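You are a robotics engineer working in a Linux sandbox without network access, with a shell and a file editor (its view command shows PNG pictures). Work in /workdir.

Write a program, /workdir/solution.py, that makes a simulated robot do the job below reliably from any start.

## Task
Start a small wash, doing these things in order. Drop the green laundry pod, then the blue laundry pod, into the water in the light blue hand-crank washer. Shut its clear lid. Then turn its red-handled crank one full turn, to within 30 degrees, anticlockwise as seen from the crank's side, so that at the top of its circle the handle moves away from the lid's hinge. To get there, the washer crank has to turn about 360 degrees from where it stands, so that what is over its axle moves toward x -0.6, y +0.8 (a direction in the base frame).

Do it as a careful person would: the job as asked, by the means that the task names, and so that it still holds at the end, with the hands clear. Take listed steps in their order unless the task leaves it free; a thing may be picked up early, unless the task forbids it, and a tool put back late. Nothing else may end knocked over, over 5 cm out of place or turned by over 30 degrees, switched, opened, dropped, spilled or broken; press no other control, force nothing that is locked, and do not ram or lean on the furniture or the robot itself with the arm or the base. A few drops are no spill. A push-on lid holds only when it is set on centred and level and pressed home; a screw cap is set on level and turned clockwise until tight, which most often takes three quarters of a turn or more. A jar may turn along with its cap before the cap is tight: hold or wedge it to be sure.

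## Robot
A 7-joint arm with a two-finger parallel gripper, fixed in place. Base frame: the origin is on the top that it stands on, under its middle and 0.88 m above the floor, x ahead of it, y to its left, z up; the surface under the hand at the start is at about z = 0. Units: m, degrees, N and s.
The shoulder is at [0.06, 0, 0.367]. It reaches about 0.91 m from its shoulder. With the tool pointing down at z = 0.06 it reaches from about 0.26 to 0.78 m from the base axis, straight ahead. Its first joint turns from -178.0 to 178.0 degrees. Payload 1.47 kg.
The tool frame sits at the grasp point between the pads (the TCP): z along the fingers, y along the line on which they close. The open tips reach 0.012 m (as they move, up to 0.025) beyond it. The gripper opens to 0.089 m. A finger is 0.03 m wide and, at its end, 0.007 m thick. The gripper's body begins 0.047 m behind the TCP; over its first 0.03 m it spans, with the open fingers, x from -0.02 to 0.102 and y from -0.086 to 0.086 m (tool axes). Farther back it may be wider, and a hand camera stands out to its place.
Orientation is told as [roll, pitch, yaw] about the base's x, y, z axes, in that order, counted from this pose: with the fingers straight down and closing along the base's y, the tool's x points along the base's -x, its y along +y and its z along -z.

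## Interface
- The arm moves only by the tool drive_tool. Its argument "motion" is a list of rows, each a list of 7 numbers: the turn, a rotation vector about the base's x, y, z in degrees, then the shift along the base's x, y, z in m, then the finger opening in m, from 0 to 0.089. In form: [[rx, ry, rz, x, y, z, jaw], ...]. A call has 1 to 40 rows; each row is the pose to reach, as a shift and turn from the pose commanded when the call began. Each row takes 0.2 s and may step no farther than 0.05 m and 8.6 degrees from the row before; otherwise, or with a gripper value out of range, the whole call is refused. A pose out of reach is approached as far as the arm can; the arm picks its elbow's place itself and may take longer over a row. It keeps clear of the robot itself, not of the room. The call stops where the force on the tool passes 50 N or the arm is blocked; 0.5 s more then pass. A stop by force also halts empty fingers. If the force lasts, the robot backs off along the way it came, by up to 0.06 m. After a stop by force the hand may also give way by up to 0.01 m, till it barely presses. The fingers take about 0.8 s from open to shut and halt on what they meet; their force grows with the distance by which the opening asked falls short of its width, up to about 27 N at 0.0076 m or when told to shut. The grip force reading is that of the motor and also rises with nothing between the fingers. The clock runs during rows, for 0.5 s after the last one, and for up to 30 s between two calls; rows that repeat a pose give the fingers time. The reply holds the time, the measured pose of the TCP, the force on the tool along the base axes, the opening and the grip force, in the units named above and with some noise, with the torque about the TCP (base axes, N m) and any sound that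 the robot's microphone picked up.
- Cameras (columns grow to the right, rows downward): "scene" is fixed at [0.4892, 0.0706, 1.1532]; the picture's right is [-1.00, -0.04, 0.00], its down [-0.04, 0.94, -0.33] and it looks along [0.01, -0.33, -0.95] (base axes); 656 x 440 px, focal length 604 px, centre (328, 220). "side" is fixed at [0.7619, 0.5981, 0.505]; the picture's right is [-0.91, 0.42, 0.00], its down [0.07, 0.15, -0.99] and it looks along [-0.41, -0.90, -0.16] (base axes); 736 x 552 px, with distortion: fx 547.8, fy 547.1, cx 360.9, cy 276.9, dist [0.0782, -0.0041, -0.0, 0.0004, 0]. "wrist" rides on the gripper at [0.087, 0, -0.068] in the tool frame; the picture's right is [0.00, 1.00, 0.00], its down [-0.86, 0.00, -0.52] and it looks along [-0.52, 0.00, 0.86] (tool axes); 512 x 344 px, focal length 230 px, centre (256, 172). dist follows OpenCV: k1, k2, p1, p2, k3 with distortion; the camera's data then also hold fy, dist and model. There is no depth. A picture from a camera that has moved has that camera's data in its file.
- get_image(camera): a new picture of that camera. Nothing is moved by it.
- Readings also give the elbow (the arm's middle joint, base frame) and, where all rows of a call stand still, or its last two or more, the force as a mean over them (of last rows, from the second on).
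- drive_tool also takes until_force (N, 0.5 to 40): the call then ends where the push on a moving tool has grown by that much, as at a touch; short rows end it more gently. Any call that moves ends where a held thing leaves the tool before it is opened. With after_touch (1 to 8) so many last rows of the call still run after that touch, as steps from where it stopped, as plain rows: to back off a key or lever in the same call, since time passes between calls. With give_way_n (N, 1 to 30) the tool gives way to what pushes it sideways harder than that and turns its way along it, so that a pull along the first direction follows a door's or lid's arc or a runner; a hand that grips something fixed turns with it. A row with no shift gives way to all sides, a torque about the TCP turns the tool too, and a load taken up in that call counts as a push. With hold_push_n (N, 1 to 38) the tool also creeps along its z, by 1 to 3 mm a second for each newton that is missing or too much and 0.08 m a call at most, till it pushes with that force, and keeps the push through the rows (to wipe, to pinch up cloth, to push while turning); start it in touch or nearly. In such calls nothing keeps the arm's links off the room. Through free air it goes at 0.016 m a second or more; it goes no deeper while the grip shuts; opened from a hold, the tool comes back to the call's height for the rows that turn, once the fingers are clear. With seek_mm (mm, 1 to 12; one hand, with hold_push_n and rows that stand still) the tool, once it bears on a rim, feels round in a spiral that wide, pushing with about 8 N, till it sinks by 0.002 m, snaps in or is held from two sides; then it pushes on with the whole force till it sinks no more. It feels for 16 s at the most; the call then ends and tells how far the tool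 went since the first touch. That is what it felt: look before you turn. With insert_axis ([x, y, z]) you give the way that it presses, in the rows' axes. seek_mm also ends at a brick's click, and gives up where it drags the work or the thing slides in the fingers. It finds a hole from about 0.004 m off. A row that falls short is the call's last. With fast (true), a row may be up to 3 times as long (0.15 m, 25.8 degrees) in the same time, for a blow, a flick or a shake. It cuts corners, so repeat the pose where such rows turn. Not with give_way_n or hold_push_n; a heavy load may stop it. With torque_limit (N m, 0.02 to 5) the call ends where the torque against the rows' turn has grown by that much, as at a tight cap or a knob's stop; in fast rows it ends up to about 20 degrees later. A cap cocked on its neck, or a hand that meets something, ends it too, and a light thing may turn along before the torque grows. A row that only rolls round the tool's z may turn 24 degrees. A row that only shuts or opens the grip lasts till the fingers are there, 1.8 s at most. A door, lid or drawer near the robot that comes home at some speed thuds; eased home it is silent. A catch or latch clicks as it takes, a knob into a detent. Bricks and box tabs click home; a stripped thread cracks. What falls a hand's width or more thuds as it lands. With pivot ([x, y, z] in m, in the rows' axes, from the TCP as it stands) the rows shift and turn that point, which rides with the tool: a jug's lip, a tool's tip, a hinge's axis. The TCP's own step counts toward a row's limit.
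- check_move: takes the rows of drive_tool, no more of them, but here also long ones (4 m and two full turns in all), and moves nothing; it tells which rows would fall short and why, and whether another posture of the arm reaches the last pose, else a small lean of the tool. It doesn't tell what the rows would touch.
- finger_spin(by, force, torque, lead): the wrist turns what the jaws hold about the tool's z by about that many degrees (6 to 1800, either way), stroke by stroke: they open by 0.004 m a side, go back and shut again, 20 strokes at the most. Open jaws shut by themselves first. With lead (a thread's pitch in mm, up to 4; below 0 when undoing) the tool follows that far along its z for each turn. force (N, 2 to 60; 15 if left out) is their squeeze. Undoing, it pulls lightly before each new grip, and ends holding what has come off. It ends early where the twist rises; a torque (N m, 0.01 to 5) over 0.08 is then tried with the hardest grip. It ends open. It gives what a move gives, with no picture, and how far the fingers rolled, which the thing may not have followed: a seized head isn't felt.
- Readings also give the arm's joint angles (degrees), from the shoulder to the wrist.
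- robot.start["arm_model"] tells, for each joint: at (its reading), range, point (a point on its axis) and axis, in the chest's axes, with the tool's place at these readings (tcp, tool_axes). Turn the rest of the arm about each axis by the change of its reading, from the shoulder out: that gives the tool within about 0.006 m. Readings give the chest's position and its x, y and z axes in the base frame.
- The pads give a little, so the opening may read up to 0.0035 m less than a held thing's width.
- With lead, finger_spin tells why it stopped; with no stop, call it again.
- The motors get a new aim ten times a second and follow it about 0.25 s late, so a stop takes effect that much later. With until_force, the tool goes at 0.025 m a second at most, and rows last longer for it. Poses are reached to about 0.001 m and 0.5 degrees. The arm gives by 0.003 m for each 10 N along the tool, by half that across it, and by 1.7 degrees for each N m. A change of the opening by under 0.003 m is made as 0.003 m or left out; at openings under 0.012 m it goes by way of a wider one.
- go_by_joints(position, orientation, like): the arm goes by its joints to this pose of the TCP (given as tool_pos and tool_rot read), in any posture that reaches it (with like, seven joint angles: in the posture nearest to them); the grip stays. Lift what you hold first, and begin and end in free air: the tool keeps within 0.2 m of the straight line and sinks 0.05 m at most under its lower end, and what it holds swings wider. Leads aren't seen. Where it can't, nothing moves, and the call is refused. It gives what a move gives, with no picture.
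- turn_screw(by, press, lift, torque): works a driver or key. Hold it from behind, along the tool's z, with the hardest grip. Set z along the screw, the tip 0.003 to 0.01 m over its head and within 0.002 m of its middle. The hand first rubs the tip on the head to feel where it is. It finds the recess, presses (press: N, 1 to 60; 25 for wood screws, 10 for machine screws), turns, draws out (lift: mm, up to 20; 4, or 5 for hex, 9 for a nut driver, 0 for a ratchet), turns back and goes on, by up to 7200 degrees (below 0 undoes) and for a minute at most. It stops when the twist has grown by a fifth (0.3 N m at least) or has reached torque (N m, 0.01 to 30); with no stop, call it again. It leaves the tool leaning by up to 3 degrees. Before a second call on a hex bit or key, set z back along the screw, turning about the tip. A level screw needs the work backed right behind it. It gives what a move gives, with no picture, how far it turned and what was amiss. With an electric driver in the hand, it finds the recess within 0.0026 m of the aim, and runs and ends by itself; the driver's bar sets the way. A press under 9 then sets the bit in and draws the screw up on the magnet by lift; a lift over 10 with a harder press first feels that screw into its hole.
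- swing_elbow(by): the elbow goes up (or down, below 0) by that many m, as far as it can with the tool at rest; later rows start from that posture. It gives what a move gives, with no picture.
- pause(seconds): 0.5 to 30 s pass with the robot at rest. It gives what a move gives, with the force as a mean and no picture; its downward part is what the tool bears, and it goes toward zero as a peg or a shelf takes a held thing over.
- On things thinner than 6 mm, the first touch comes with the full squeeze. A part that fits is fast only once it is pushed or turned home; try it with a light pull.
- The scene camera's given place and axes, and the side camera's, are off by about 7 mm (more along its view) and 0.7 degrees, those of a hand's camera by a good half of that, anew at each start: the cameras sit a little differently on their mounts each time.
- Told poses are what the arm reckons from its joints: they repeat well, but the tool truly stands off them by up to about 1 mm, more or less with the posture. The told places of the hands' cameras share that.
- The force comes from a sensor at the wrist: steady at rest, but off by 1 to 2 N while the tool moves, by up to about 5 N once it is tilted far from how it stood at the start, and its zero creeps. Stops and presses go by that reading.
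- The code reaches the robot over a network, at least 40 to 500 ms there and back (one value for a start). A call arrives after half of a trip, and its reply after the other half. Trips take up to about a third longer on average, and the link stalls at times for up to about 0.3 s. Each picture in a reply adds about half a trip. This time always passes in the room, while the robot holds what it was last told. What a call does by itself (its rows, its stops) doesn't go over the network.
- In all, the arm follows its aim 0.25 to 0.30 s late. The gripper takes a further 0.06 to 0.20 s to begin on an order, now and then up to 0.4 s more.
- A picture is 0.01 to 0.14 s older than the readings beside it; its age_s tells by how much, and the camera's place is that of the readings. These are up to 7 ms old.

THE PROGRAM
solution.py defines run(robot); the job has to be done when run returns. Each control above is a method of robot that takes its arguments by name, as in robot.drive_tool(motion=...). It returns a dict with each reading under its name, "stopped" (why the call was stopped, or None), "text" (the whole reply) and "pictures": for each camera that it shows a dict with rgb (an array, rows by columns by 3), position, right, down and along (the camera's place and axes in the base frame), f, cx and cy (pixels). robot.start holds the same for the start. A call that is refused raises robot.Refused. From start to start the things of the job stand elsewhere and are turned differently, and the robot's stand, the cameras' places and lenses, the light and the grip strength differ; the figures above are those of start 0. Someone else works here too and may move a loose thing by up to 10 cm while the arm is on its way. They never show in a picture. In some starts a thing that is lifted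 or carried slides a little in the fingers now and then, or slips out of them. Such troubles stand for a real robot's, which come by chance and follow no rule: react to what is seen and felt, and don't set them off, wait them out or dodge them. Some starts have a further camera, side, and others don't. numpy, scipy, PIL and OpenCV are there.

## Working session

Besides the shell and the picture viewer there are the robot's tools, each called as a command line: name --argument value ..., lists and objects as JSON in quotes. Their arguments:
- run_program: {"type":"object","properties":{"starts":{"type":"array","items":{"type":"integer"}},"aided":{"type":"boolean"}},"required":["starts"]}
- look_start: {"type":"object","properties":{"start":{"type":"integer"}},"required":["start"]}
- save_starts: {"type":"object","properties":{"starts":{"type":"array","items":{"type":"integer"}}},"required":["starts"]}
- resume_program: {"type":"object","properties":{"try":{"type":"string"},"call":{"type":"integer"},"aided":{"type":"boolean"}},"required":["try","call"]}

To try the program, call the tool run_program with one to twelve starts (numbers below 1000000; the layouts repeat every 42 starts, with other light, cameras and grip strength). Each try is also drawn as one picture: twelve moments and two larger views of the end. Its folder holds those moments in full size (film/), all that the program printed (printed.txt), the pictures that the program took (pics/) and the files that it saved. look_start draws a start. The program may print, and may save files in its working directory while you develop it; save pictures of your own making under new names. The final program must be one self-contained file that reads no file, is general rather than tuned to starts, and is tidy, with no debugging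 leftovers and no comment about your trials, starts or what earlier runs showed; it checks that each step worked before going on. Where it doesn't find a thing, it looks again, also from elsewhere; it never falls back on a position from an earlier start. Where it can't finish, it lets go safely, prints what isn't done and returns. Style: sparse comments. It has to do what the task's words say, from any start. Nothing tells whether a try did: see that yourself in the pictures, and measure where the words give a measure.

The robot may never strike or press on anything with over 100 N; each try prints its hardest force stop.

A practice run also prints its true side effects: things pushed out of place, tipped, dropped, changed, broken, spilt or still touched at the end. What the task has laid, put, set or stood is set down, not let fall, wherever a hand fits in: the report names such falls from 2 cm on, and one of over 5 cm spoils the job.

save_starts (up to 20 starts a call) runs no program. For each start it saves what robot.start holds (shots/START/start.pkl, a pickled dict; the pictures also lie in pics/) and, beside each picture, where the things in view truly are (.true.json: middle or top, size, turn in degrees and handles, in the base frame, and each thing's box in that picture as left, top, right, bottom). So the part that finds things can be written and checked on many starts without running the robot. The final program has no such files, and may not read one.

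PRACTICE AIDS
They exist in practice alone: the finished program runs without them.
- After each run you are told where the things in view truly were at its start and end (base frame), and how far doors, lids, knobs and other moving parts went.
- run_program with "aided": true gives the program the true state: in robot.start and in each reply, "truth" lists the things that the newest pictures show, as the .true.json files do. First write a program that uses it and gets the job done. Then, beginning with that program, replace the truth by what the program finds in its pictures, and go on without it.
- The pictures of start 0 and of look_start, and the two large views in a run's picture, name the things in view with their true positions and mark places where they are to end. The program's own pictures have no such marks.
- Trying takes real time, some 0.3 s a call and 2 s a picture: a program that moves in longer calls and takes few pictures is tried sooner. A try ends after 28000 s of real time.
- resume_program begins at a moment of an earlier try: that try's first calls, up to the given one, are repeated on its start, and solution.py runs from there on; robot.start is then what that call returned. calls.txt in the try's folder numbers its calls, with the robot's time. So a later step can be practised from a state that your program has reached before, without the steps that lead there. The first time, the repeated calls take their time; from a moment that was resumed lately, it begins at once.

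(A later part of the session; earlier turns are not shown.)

run_program --starts '[1136,1137,1138,1141,1143,1145,1147,1148,1149,1151,1152,1154]'

```text
start 1136: the program ran to its end; ended at 268 s after 148 calls; force stops 0; side effects: none; picture: runs/080_start1136/film.png
truly, at the start (base frame, m): laundry pod middle [0.332, -0.124, 0.009], turned -66.0 degrees; hand-crank washer middle [0.678, -0.096, 0.109], turned 111.0 degrees; laundry pod middle [0.22, -0.157, 0.009], turned 121.0 degrees; hand-crank washer lid middle [0.604, -0.127, 0.333], turned to 74.7 degrees (shut 0.0, open 100.0); washer crank middle [0.63, 0.057, 0.201], turned to -0.0 degrees (shut 0.0, open 360.0)
truly, at the end (base frame, m): laundry pod middle [0.696, -0.025, 0.103], turned 165.0 degrees; hand-crank washer middle [0.678, -0.096, 0.109], turned 111.0 degrees; laundry pod middle [0.724, -0.073, 0.103], turned -11.0 degrees; hand-crank washer lid middle [0.689, -0.095, 0.218], turned to -0.0 degrees (shut 0.0, open 100.0); washer crank middle [0.627, 0.056, 0.201], turned to 356.3 degrees (shut 0.0, open 360.0); dryer sheet box middle [0.722, -0.305, 0.635], turned -179.0 degrees; salt block middle [0.864, -0.313, 0.62], turned -177.0 degrees; colour sheet box middle [0.722, -0.37, 0.635], turned -178.0 degrees
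truly, parts that move: hand-crank washer lid turns from 0 (shut) to 100 (open) degrees: 74.7 at the start, -0 to 74.7 on the way, -0 at the end; washer crank turns from 0 (shut) to 360 (open) degrees: -0 at the start, -0 to 356.3 on the way, 356.3 at the end; top centre laundry drawer slides from 0 (shut) to 420 (open) mm: 0 at the start, 0 to 0 on the way, 0 at the end; detergent dispenser pump slides from 0 (shut) to 14 (open) mm: -0 at the start, -0 to -0 on the way, -0 at the end; right laundry drawer slides from 0 (shut) to 420 (open) mm: 0 at the start, 0 to 0 on the way, 0 at the end; spin dryer power switch turns from 0 (shut) to 12 (open) degrees: -0 at the start, -0 to -0 on the way, -0 at the end; spin dryer lid turns from 0 (shut) to 100 (open) degrees: -0 at the start, -0 to -0 on the way, -0 at the end; spin dryer drum turns from 0 (shut) to 360 (open) degrees: -0 at the start, -0 to -0 on the way, -0 at the end
Done: drop in the green pod
Done: drop in the blue pod
Done: shut the lid
Done: turn the crank

start 1137: the program ran to its end; ended at 333 s after 141 calls; force stops 0; side effects: none; picture: runs/080_start1137/film.png
truly, at the start (base frame, m): laundry pod middle [0.282, 0.029, 0.009], turned 172.0 degrees; hand-crank washer middle [0.58, -0.231, 0.109], turned 145.0 degrees; laundry pod middle [0.219, -0.059, 0.009], turned -133.0 degrees; hand-crank washer lid middle [0.536, -0.299, 0.333], turned to 74.7 degrees (shut 0.0, open 100.0); washer crank middle [0.453, -0.132, 0.201], turned to -0.0 degrees (shut 0.0, open 360.0); floor cleaner bottle middle [0.09, -0.309, 0.709], turned 172.0 degrees
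truly, at the end (base frame, m): laundry pod middle [0.614, -0.161, 0.103], turned -72.0 degrees; hand-crank washer middle [0.58, -0.231, 0.109], turned 145.0 degrees; laundry pod middle [0.644, -0.269, 0.103], turned -25.0 degrees; hand-crank washer lid middle [0.587, -0.224, 0.218], turned to -0.0 degrees (shut 0.0, open 100.0); washer crank middle [0.452, -0.133, 0.201], turned to 358.6 degrees (shut 0.0, open 360.0); dryer sheet box middle [0.722, -0.305, 0.635], turned -179.0 degrees; colour sheet box middle [0.722, -0.37, 0.635], turned -178.0 degrees; detergent dispenser pump middle [0.21, -0.342, 0.22], slid to -0.0 (shut 0.0, open 0.014); colour sheet box middle [0.722, -0.436, 0.635], turned 178.0 degrees; salt block middle [0.864, -0.313, 0.62], turned -177.0 degrees
truly, parts that move: hand-crank washer lid turns from 0 (shut) to 100 (open) degrees: 74.7 at the start, -0 to 74.7 on the way, -0 at the end; washer crank turns from 0 (shut) to 360 (open) degrees: -0 at the start, -0 to 358.6 on the way, 358.6 at the end; detergent dispenser pump slides from 0 (shut) to 14 (open) mm: -0 at the start, -0 to -0 on the way, -0 at the end; top centre laundry drawer slides from 0 (shut) to 420 (open) mm: 0 at the start, 0 to 0 on the way, 0 at the end; right laundry drawer slides from 0 (shut) to 420 (open) mm: 0 at the start, 0 to 0 on the way, 0 at the end
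Done: drop in the green pod
Done: drop in the blue pod
Done: shut the lid
Done: turn the crank

start 1138: the program ran to its end; ended at 354 s after 165 calls; force stops 0; side effects: none; picture: runs/080_start1138/film.png
truly, at the start (base frame, m): laundry pod middle [0.426, -0.126, 0.009], turned -65.0 degrees; hand-crank washer middle [0.696, -0.039, 0.109], turned 118.0 degrees; laundry pod middle [0.273, 0.037, 0.009], turned 105.0 degrees; hand-crank washer lid middle [0.626, -0.079, 0.333], turned to 74.7 degrees (shut 0.0, open 100.0); washer crank middle [0.628, 0.107, 0.201], turned to -0.0 degrees (shut 0.0, open 360.0); floor cleaner bottle middle [0.09, -0.259, 0.709], turned 172.0 degrees; dryer sheet box middle [0.722, -0.255, 0.635], turned -179.0 degrees; floor cleaner bottle middle [0.091, -0.332, 0.709], turned 175.0 degrees; colour sheet box middle [0.722, -0.32, 0.635], turned -178.0 degrees
truly, at the end (base frame, m): laundry pod middle [0.642, 0.0, 0.103], turned 130.0 degrees; hand-crank washer middle [0.696, -0.039, 0.109], turned 118.0 degrees; laundry pod middle [0.777, -0.029, 0.103], turned 147.0 degrees; hand-crank washer lid middle [0.706, -0.037, 0.218], turned to -0.0 degrees (shut 0.0, open 100.0); washer crank middle [0.625, 0.105, 0.201], turned to 356.4 degrees (shut 0.0, open 360.0); dryer sheet box middle [0.722, -0.255, 0.635], turned -179.0 degrees; salt block middle [0.864, -0.263, 0.62], turned -177.0 degrees; colour sheet box middle [0.722, -0.32, 0.635], turned -178.0 degrees
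truly, parts that move: hand-crank washer lid turns from 0 (shut) to 100 (open) degrees: 74.7 at the start, -0 to 74.7 on the way, -0 at the end; washer crank turns from 0 (shut) to 360 (open) degrees: -0 at the start, -0 to 356.4 on the way, 356.4 at the end; detergent dispenser pump slides from 0 (shut) to 14 (open) mm: -0 at the start, -0 to -0 on the way, -0 at the end; top centre laundry drawer slides from 0 (shut) to 420 (open) mm: 0 at the start, 0 to 0 on the way, 0 at the end; right laundry drawer slides from 0 (shut) to 420 (open) mm: 0 at the start, 0 to 0 on the way, 0 at the end; spin dryer power switch turns from 0 (shut) to 12 (open) degrees: -0 at the start, -0 to -0 on the way, -0 at the end
The green pod slipped from the fingers.
Done: drop in the green pod
Done: drop in the blue pod
Done: shut the lid
Done: turn the crank

start 1141: the program ran to its end; ended at 351 s after 181 calls; force stops 0; side effects: none; picture: runs/080_start1141/film.png
truly, at the start (base frame, m): laundry pod middle [0.279, -0.112, 0.009], turned 75.0 degrees; hand-crank washer middle [0.652, -0.068, 0.109], turned 74.0 degrees; laundry pod middle [0.374, 0.123, 0.009], turned -98.0 degrees; hand-crank washer lid middle [0.574, -0.048, 0.333], turned to 74.7 degrees (shut 0.0, open 100.0); washer crank middle [0.706, 0.083, 0.201], turned to -0.0 degrees (shut 0.0, open 360.0)
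truly, at the end (base frame, m): laundry pod middle [0.649, -0.013, 0.102], turned -149.0 degrees; hand-crank washer middle [0.652, -0.068, 0.109], turned 74.0 degrees; laundry pod middle [0.698, -0.029, 0.103], turned 36.0 degrees; hand-crank washer lid middle [0.661, -0.073, 0.218], turned to -0.0 degrees (shut 0.0, open 100.0); washer crank middle [0.703, 0.084, 0.201], turned to 356.5 degrees (shut 0.0, open 360.0); dryer sheet box middle [0.672, -0.255, 0.635], turned -179.0 degrees; salt block middle [0.814, -0.263, 0.62], turned -177.0 degrees; colour sheet box middle [0.672, -0.32, 0.635], turned -178.0 degrees; dryer sheet box middle [0.809, -0.339, 0.635], turned -176.0 degrees; colour sheet box middle [0.672, -0.386, 0.635], turned 178.0 degrees
truly, parts that move: hand-crank washer lid turns from 0 (shut) to 100 (open) degrees: 74.7 at the start, -0 to 74.7 on the way, -0 at the end; washer crank turns from 0 (shut) to 360 (open) degrees: -0 at the start, -0.4 to 356.5 on the way, 356.5 at the end; detergent dispenser pump slides from 0 (shut) to 14 (open) mm: -0 at the start, -0 to -0 on the way, -0 at the end; top centre laundry drawer slides from 0 (shut) to 420 (open) mm: 0 at the start, 0 to 0 on the way, 0 at the end; right laundry drawer slides from 0 (shut) to 420 (open) mm: 0 at the start, 0 to 0 on the way, 0 at the end; spin dryer power switch turns from 0 (shut) to 12 (open) degrees: -0 at the start, -0 to -0 on the way, -0 at the end; spin dryer lid turns from 0 (shut) to 100 (open) degrees: -0 at the start, -0 to -0 on the way, -0 at the end; spin dryer drum turns from 0 (shut) to 360 (open) degrees: -0 at the start, -0 to -0 on the way, -0 at the end
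Done: drop in the green pod
Done: drop in the blue pod
Done: shut the lid
Done: turn the crank

start 1143: the program ran to its end; ended at 346 s after 162 calls; force stops 0; side effects: none; picture: runs/080_start1143/film.png
truly, at the start (base frame, m): laundry pod middle [0.339, -0.165, 0.009], turned -70.0 degrees; hand-crank washer middle [0.63, -0.168, 0.109], turned -162.0 degrees; laundry pod middle [0.494, 0.089, 0.009], turned 69.0 degrees; hand-crank washer lid middle [0.657, -0.243, 0.333], turned to 74.7 degrees (shut 0.0, open 100.0); washer crank middle [0.474, -0.208, 0.201], turned to -0.0 degrees (shut 0.0, open 360.0)
truly, at the end (base frame, m): laundry pod middle [0.6, -0.195, 0.103], turned -18.0 degrees; hand-crank washer middle [0.63, -0.168, 0.109], turned -162.0 degrees; laundry pod middle [0.638, -0.091, 0.103], turned 36.0 degrees; hand-crank washer lid middle [0.629, -0.157, 0.218], turned to -0.0 degrees (shut 0.0, open 100.0); washer crank middle [0.475, -0.213, 0.201], turned to 354.8 degrees (shut 0.0, open 360.0); dryer sheet box middle [0.672, -0.305, 0.635], turned -179.0 degrees; colour sheet box middle [0.672, -0.37, 0.635], turned -178.0 degrees; salt block middle [0.814, -0.313, 0.62], turned -177.0 degrees; colour sheet box middle [0.672, -0.436, 0.635], turned 178.0 degrees; dryer sheet box middle [0.809, -0.389, 0.635], turned -176.0 degrees
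truly, parts that move: hand-crank washer lid turns from 0 (shut) to 100 (open) degrees: 74.7 at the start, -0 to 74.7 on the way, -0 at the end; washer crank turns from 0 (shut) to 360 (open) degrees: -0 at the start, -0 to 354.8 on the way, 354.8 at the end; detergent dispenser pump slides from 0 (shut) to 14 (open) mm: -0 at the start, -0 to -0 on the way, -0 at the end; top centre laundry drawer slides from 0 (shut) to 420 (open) mm: 0 at the start, 0 to 0 on the way, 0 at the end; middle centre laundry drawer slides from 0 (shut) to 420 (open) mm: 0 at the start, 0 to 0 on the way, 0 at the end; spin dryer lid turns from 0 (shut) to 100 (open) degrees: -0 at the start, -0 to -0 on the way, -0 at the end; spin dryer power switch turns from 0 (shut) to 12 (open) degrees: -0 at the start, -0 to -0 on the way, -0 at the end; spin dryer drum turns from 0 (shut) to 360 (open) degrees: -0 at the start, -0 to -0 on the way, -0 at the end
Done: drop in the green pod
Done: drop in the blue pod
Done: shut the lid
Done: turn the crank

start 1145: the program ran to its end; ended at 297 s after 145 calls; force stops 0; side effects: none; picture: runs/080_start1145/film.png
truly, at the start (base frame, m): laundry pod middle [0.234, 0.065, 0.009], turned -76.0 degrees; hand-crank washer middle [0.505, -0.046, 0.109], turned 157.0 degrees; laundry pod middle [0.275, -0.204, 0.009], turned -178.0 degrees; hand-crank washer lid middle [0.475, -0.12, 0.333], turned to 74.7 degrees (shut 0.0, open 100.0); washer crank middle [0.361, 0.027, 0.201], turned to -0.0 degrees (shut 0.0, open 360.0)
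truly, at the end (base frame, m): laundry pod middle [0.479, 0.031, 0.103], turned -71.0 degrees; hand-crank washer middle [0.505, -0.046, 0.109], turned 157.0 degrees; laundry pod middle [0.545, 0.001, 0.103], turned -45.0 degrees; hand-crank washer lid middle [0.511, -0.037, 0.218], turned to -0.0 degrees (shut 0.0, open 100.0); washer crank middle [0.361, 0.025, 0.201], turned to 358.1 degrees (shut 0.0, open 360.0)
truly, parts that move: hand-crank washer lid turns from 0 (shut) to 100 (open) degrees: 74.7 at the start, -0 to 74.7 on the way, -0 at the end; washer crank turns from 0 (shut) to 360 (open) degrees: -0 at the start, -0 to 358.1 on the way, 358.1 at the end; top centre laundry drawer slides from 0 (shut) to 420 (open) mm: 0 at the start, 0 to 0 on the way, 0 at the end; right laundry drawer slides from 0 (shut) to 420 (open) mm: 0 at the start, 0 to 0 on the way, 0 at the end; detergent dispenser pump slides from 0 (shut) to 14 (open) mm: -0 at the start, -0 to -0 on the way, -0 at the end
Done: drop in the green pod
Done: drop in the blue pod
Done: shut the lid
Done: turn the crank

start 1147: the program ran to its end; ended at 450 s after 215 calls; force stops 0; side effects: none; picture: runs/080_start1147/film.png
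truly, at the start (base frame, m): laundry pod middle [0.363, -0.378, 0.009], turned -159.0 degrees; hand-crank washer middle [0.444, -0.57, 0.109], turned -146.0 degrees; laundry pod middle [0.225, -0.123, 0.009], turned -89.0 degrees; hand-crank washer lid middle [0.49, -0.635, 0.333], turned to 74.7 degrees (shut 0.0, open 100.0); washer crank middle [0.305, -0.651, 0.201], turned to -0.0 degrees (shut 0.0, open 360.0)
truly, at the end (base frame, m): laundry pod middle [0.427, -0.629, 0.103], turned -145.0 degrees; hand-crank washer middle [0.444, -0.57, 0.109], turned -146.0 degrees; laundry pod middle [0.465, -0.524, 0.103], turned 177.0 degrees; hand-crank washer lid middle [0.44, -0.56, 0.218], turned to -0.0 degrees (shut 0.0, open 100.0); washer crank middle [0.308, -0.655, 0.201], turned to 354.8 degrees (shut 0.0, open 360.0); dryer sheet box middle [0.295, -0.727, 0.635], turned 136.0 degrees; colour sheet box middle [0.249, -0.772, 0.635], turned 137.0 degrees; salt block middle [0.39, -0.832, 0.62], turned 138.0 degrees; colour sheet box middle [0.202, -0.819, 0.635], turned 133.0 degrees; dryer sheet box middle [0.333, -0.882, 0.635], turned 139.0 degrees
truly, parts that move: hand-crank washer lid turns from 0 (shut) to 100 (open) degrees: 74.7 at the start, -0 to 74.7 on the way, -0 at the end; washer crank turns from 0 (shut) to 360 (open) degrees: -0 at the start, -0 to 354.8 on the way, 354.8 at the end; top centre laundry drawer slides from 0 (shut) to 420 (open) mm: 0 at the start, 0 to 0 on the way, 0 at the end; middle centre laundry drawer slides from 0 (shut) to 420 (open) mm: 0 at the start, 0 to 0 on the way, 0 at the end; spin dryer power switch turns from 0 (shut) to 12 (open) degrees: -0 at the start, -0 to -0 on the way, -0 at the end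; spin dryer lid turns from 0 (shut) to 100 (open) degrees: -0 at the start, -0 to -0 on the way, -0 at the end; spin dryer drum turns from 0 (shut) to 360 (open) degrees: -0 at the start, -0 to -0 on the way, -0 at the end; right laundry drawer slides from 0 (shut) to 420 (open) mm: 0 at the start, 0 to 0 on the way, 0 at the end
Done: drop in the green pod
Done: drop in the blue pod
Done: shut the lid
Done: turn the crank

start 1148: the program ran to its end; ended at 448 s after 201 calls; force stops 0; side effects: none; picture: runs/080_start1148/film.png
truly, at the start (base frame, m): laundry pod middle [0.339, -0.015, 0.009], turned 137.0 degrees; hand-crank washer middle [0.625, -0.059, 0.109], turned -47.0 degrees; laundry pod middle [0.369, -0.084, 0.009], turned 3.0 degrees; hand-crank washer lid middle [0.682, -0.002, 0.333], turned to 74.7 degrees (shut 0.0, open 100.0); washer crank middle [0.729, -0.182, 0.201], turned to -0.0 degrees (shut 0.0, open 360.0)
truly, at the end (base frame, m): laundry pod middle [0.683, -0.089, 0.103], turned 83.0 degrees; hand-crank washer middle [0.626, -0.059, 0.109], turned -47.0 degrees; laundry pod middle [0.619, -0.111, 0.103], turned -99.0 degrees; hand-crank washer lid middle [0.617, -0.064, 0.218], turned to -0.0 degrees (shut 0.0, open 100.0); washer crank middle [0.731, -0.18, 0.201], turned to 356.8 degrees (shut 0.0, open 360.0); dryer sheet box middle [0.722, -0.305, 0.635], turned -179.0 degrees; colour sheet box middle [0.722, -0.37, 0.635], turned -178.0 degrees; salt block middle [0.864, -0.313, 0.62], turned -177.0 degrees; colour sheet box middle [0.722, -0.436, 0.635], turned 178.0 degrees; dryer sheet box middle [0.859, -0.389, 0.635], turned -176.0 degrees
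truly, parts that move: hand-crank washer lid turns from 0 (shut) to 100 (open) degrees: 74.7 at the start, -0 to 74.7 on the way, -0 at the end; washer crank turns from 0 (shut) to 360 (open) degrees: -0 at the start, -0 to 356.8 on the way, 356.8 at the end; detergent dispenser pump slides from 0 (shut) to 14 (open) mm: -0 at the start, -0 to -0 on the way, -0 at the end; top centre laundry drawer slides from 0 (shut) to 420 (open) mm: 0 at the start, 0 to 0 on the way, 0 at the end; spin dryer power switch turns from 0 (shut) to 12 (open) degrees: -0 at the start, -0 to -0 on the way, -0 at the end; middle centre laundry drawer slides from 0 (shut) to 420 (open) mm: 0 at the start, 0 to 0 on the way, 0 at the end; spin dryer lid turns from 0 (shut) to 100 (open) degrees: -0 at the start, -0 to -0 on the way, -0 at the end; spin dryer drum turns from 0 (shut) to 360 (open) degrees: -0 at the start, -0 to -0 on the way, -0 at the end
Done: drop in the green pod
Done: drop in the blue pod
Done: shut the lid
Done: turn the crank

start 1149: the program ran to its end; ended at 335 s after 170 calls; force stops 0; side effects: none; picture: runs/080_start1149/film.png
truly, at the start (base frame, m): laundry pod middle [0.285, -0.021, 0.009], turned -52.0 degrees; hand-crank washer middle [0.606, -0.205, 0.109], turned -172.0 degrees; laundry pod middle [0.549, 0.005, 0.009], turned 38.0 degrees; hand-crank washer lid middle [0.619, -0.284, 0.333], turned to 74.7 degrees (shut 0.0, open 100.0); washer crank middle [0.445, -0.217, 0.201], turned to -0.0 degrees (shut 0.0, open 360.0); floor cleaner bottle middle [0.04, -0.309, 0.709], turned 172.0 degrees; dryer sheet box middle [0.672, -0.305, 0.635], turned -179.0 degrees; floor cleaner bottle middle [0.041, -0.382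, 0.709], turned 175.0 degrees; colour sheet box middle [0.672, -0.37, 0.635], turned -178.0 degrees; floor cleaner bottle cap middle [0.04, -0.309, 0.822], turned 172.0 degrees; colour sheet box middle [0.672, -0.436, 0.635], turned 178.0 degrees; floor cleaner bottle cap middle [0.041, -0.382, 0.822], turned 175.0 degrees; drain cleaner bottle middle [-0.054, -0.309, 0.699], turned 179.0 degrees
truly, at the end (base frame, m): laundry pod middle [0.572, -0.167, 0.103], turned 30.0 degrees; hand-crank washer middle [0.606, -0.205, 0.109], turned -172.0 degrees; laundry pod middle [0.554, -0.244, 0.103], turned 84.0 degrees; hand-crank washer lid middle [0.607, -0.194, 0.218], turned to -0.0 degrees (shut 0.0, open 100.0); washer crank middle [0.446, -0.219, 0.201], turned to 357.7 degrees (shut 0.0, open 360.0); dryer sheet box middle [0.672, -0.305, 0.635], turned -179.0 degrees; colour sheet box middle [0.672, -0.37, 0.635], turned -178.0 degrees; salt block middle [0.814, -0.313, 0.62], turned -177.0 degrees; colour sheet box middle [0.672, -0.436, 0.635], turned 178.0 degrees; dryer sheet box middle [0.809, -0.389, 0.635], turned -176.0 degrees
truly, parts that move: hand-crank washer lid turns from 0 (shut) to 100 (open) degrees: 74.7 at the start, -0 to 74.7 on the way, -0 at the end; washer crank turns from 0 (shut) to 360 (open) degrees: -0 at the start, -0 to 357.7 on the way, 357.7 at the end; top centre laundry drawer slides from 0 (shut) to 420 (open) mm: 0 at the start, 0 to 0 on the way, 0 at the end; detergent dispenser pump slides from 0 (shut) to 14 (open) mm: -0 at the start, -0 to -0 on the way, -0 at the end; right laundry drawer slides from 0 (shut) to 420 (open) mm: 0 at the start, 0 to 0 on the way, 0 at the end; spin dryer power switch turns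 from 0 (shut) to 12 (open) degrees: -0 at the start, -0 to -0 on the way, -0 at the end; middle centre laundry drawer slides from 0 (shut) to 420 (open) mm: 0 at the start, 0 to 0 on the way, 0 at the end; spin dryer lid turns from 0 (shut) to 100 (open) degrees: -0 at the start, -0 to -0 on the way, -0 at the end
Done: drop in the green pod
Done: drop in the blue pod
Done: shut the lid
Done: turn the crank

start 1151: the program ran to its end; ended at 276 s after 150 calls; force stops 0; side effects: none; picture: runs/080_start1151/film.png
truly, at the start (base frame, m): laundry pod middle [0.192, -0.146, 0.009], turned 119.0 degrees; hand-crank washer middle [0.379, -0.578, 0.109], turned 49.0 degrees; laundry pod middle [0.166, -0.389, 0.009], turned 53.0 degrees; hand-crank washer lid middle [0.317, -0.527, 0.333], turned to 74.7 degrees (shut 0.0, open 100.0); washer crank middle [0.492, -0.464, 0.201], turned to -0.0 degrees (shut 0.0, open 360.0); floor cleaner bottle middle [-0.155, -0.282, 0.709], turned 127.0 degrees; toilet cleaner bottle middle [-0.288, -0.153, 0.692], turned 127.0 degrees
truly, at the end (base frame, m): laundry pod middle [0.363, -0.658, 0.103], turned -22.0 degrees; hand-crank washer middle [0.379, -0.578, 0.109], turned 49.0 degrees; laundry pod middle [0.421, -0.585, 0.102], turned -172.0 degrees; hand-crank washer lid middle [0.385, -0.587, 0.218], turned to -0.0 degrees (shut 0.0, open 100.0); washer crank middle [0.49, -0.462, 0.201], turned to 356.4 degrees (shut 0.0, open 360.0); dryer sheet box middle [0.295, -0.726, 0.635], turned 136.0 degrees; salt block middle [0.39, -0.832, 0.62], turned 138.0 degrees; colour sheet box middle [0.249, -0.772, 0.635], turned 137.0 degrees; dryer sheet box middle [0.333, -0.882,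 0.635], turned 139.0 degrees; colour sheet box middle [0.202, -0.819, 0.635], turned 133.0 degrees
truly, parts that move: hand-crank washer lid turns from 0 (shut) to 100 (open) degrees: 74.7 at the start, -0 to 74.7 on the way, -0 at the end; washer crank turns from 0 (shut) to 360 (open) degrees: -0 at the start, -0 to 356.4 on the way, 356.4 at the end; detergent dispenser pump slides from 0 (shut) to 14 (open) mm: -0 at the start, -0 to -0 on the way, -0 at the end; top centre laundry drawer slides from 0 (shut) to 420 (open) mm: 0 at the start, 0 to 0 on the way, 0 at the end; spin dryer power switch turns from 0 (shut) to 12 (open) degrees: -0 at the start, -0 to -0 on the way, -0 at the end; spin dryer lid turns from 0 (shut) to 100 (open) degrees: -0 at the start, -0 to -0 on the way, -0 at the end; spin dryer drum turns from 0 (shut) to 360 (open) degrees: -0 at the start, -0 to -0 on the way, -0 at the end; middle centre laundry drawer slides from 0 (shut) to 420 (open) mm: 0 at the start, 0 to 0 on the way, 0 at the end
Done: drop in the green pod
Done: drop in the blue pod
Done: shut the lid
Done: turn the crank

start 1152: the program ran to its end; ended at 426 s after 192 calls; force stops 0; side effects: none; picture: runs/080_start1152/film.png
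truly, at the start (base frame, m): laundry pod middle [0.189, -0.132, 0.009], turned 160.0 degrees; hand-crank washer middle [0.343, -0.557, 0.109], turned -7.0 degrees; laundry pod middle [0.125, -0.231, 0.009], turned 61.0 degrees; hand-crank washer lid middle [0.35, -0.477, 0.333], turned to 74.7 degrees (shut 0.0, open 100.0); washer crank middle [0.501, -0.586, 0.201], turned to -0.0 degrees (shut 0.0, open 360.0); dryer sheet box middle [0.26, -0.691, 0.635], turned 136.0 degrees
truly, at the end (base frame, m): laundry pod middle [0.393, -0.616, 0.103], turned 43.0 degrees; hand-crank washer middle [0.343, -0.557, 0.109], turned -7.0 degrees; laundry pod middle [0.345, -0.601, 0.103], turned -90.0 degrees; hand-crank washer lid middle [0.339, -0.567, 0.218], turned to -0.0 degrees (shut 0.0, open 100.0); washer crank middle [0.501, -0.582, 0.201], turned to 355.8 degrees (shut 0.0, open 360.0); dryer sheet box middle [0.26, -0.691, 0.635], turned 136.0 degrees; salt block middle [0.355, -0.797, 0.62], turned 138.0 degrees; colour sheet box middle [0.213, -0.737, 0.635], turned 137.0 degrees; dryer sheet box middle [0.298, -0.847, 0.635], turned 139.0 degrees; colour sheet box middle [0.167, -0.783, 0.635], turned 133.0 degrees; spin dryer lid middle [0.581, -0.918, 0.281], turned to -0.0 degrees (shut 0.0, open 100.0)
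truly, parts that move: hand-crank washer lid turns from 0 (shut) to 100 (open) degrees: 74.7 at the start, -0 to 74.7 on the way, -0 at the end; washer crank turns from 0 (shut) to 360 (open) degrees: -0 at the start, -0.7 to 355.8 on the way, 355.8 at the end; top centre laundry drawer slides from 0 (shut) to 420 (open) mm: 0 at the start, 0 to 0 on the way, 0 at the end; detergent dispenser pump slides from 0 (shut) to 14 (open) mm: -0 at the start, -0 to -0 on the way, -0 at the end; right laundry drawer slides from 0 (shut) to 420 (open) mm: 0 at the start, 0 to 0 on the way, 0 at the end; spin dryer power switch turns from 0 (shut) to 12 (open) degrees: -0 at the start, -0 to -0 on the way, -0 at the end; spin dryer lid turns from 0 (shut) to 100 (open) degrees: -0 at the start, -0 to -0 on the way, -0 at the end; spin dryer drum turns from 0 (shut) to 360 (open) degrees: -0 at the start, -0 to -0 on the way, -0 at the end
Done: drop in the green pod
Done: drop in the blue pod
Done: shut the lid
Done: turn the crank

start 1154: the program ran to its end; ended at 326 s after 173 calls; force stops 0; side effects: none; picture: runs/080_start1154/film.png
truly, at the start (base frame, m): laundry pod middle [0.312, -0.012, 0.009], turned 19.0 degrees; hand-crank washer middle [0.567, -0.12, 0.109], turned 148.0 degrees; laundry pod middle [0.256, -0.208, 0.009], turned -91.0 degrees; hand-crank washer lid middle [0.526, -0.189, 0.333], turned to 74.7 degrees (shut 0.0, open 100.0); washer crank middle [0.436, -0.026, 0.201], turned to -0.0 degrees (shut 0.0, open 360.0); floor cleaner bottle middle [0.09, -0.309, 0.709], turned 172.0 degrees; dryer sheet box middle [0.722, -0.305, 0.635], turned -179.0 degrees; floor cleaner bottle middle [0.091, -0.382, 0.709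], turned 175.0 degrees; colour sheet box middle [0.722, -0.37, 0.635], turned -178.0 degrees; drain cleaner bottle middle [-0.004, -0.309, 0.699], turned 179.0 degrees
truly, at the end (base frame, m): laundry pod middle [0.531, -0.122, 0.102], turned -170.0 degrees; hand-crank washer middle [0.567, -0.12, 0.109], turned 148.0 degrees; laundry pod middle [0.603, -0.091, 0.103], turned -174.0 degrees; hand-crank washer lid middle [0.574, -0.112, 0.218], turned to -0.0 degrees (shut 0.0, open 100.0); washer crank middle [0.435, -0.029, 0.201], turned to 356.7 degrees (shut 0.0, open 360.0); dryer sheet box middle [0.722, -0.305, 0.635], turned -179.0 degrees; colour sheet box middle [0.722, -0.37, 0.635], turned -178.0 degrees; salt block middle [0.864, -0.313, 0.62], turned -177.0 degrees; colour sheet box middle [0.722, -0.436, 0.635], turned 178.0 degrees
truly, parts that move: hand-crank washer lid turns from 0 (shut) to 100 (open) degrees: 74.7 at the start, -0 to 74.7 on the way, -0 at the end; washer crank turns from 0 (shut) to 360 (open) degrees: -0 at the start, -0.1 to 356.7 on the way, 356.7 at the end; top centre laundry drawer slides from 0 (shut) to 420 (open) mm: 0 at the start, 0 to 0 on the way, 0 at the end; detergent dispenser pump slides from 0 (shut) to 14 (open) mm: -0 at the start, -0 to -0 on the way, -0 at the end; right laundry drawer slides from 0 (shut) to 420 (open) mm: 0 at the start, 0 to 0 on the way, 0 at the end; spin dryer power switch turns from 0 (shut) to 12 (open) degrees: -0 at the start, -0 to -0 on the way, -0 at the end
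Done: drop in the green pod
Done: drop in the blue pod
Done: shut the lid
Done: turn the crank
```

View /workdir/runs/080_start1138/film.png

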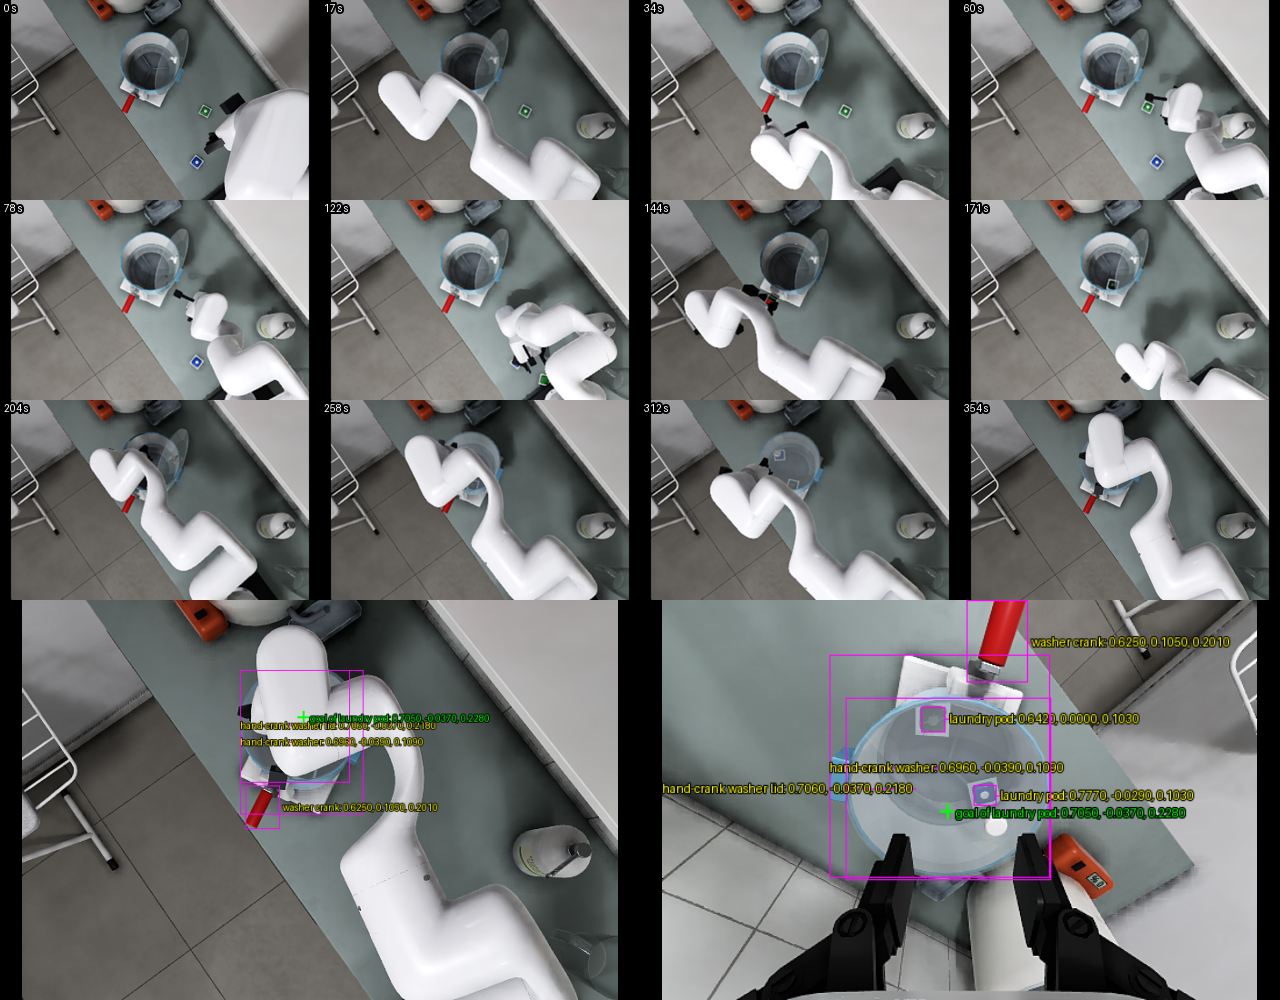

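```bash
cd /workdir; cmp dev/final_v7.py solution.py && echo "solution = v7"; python -m py_compile solution.py && echo compiles; rm -rf __pycache__
```

```text
solution = v7
compiles
```

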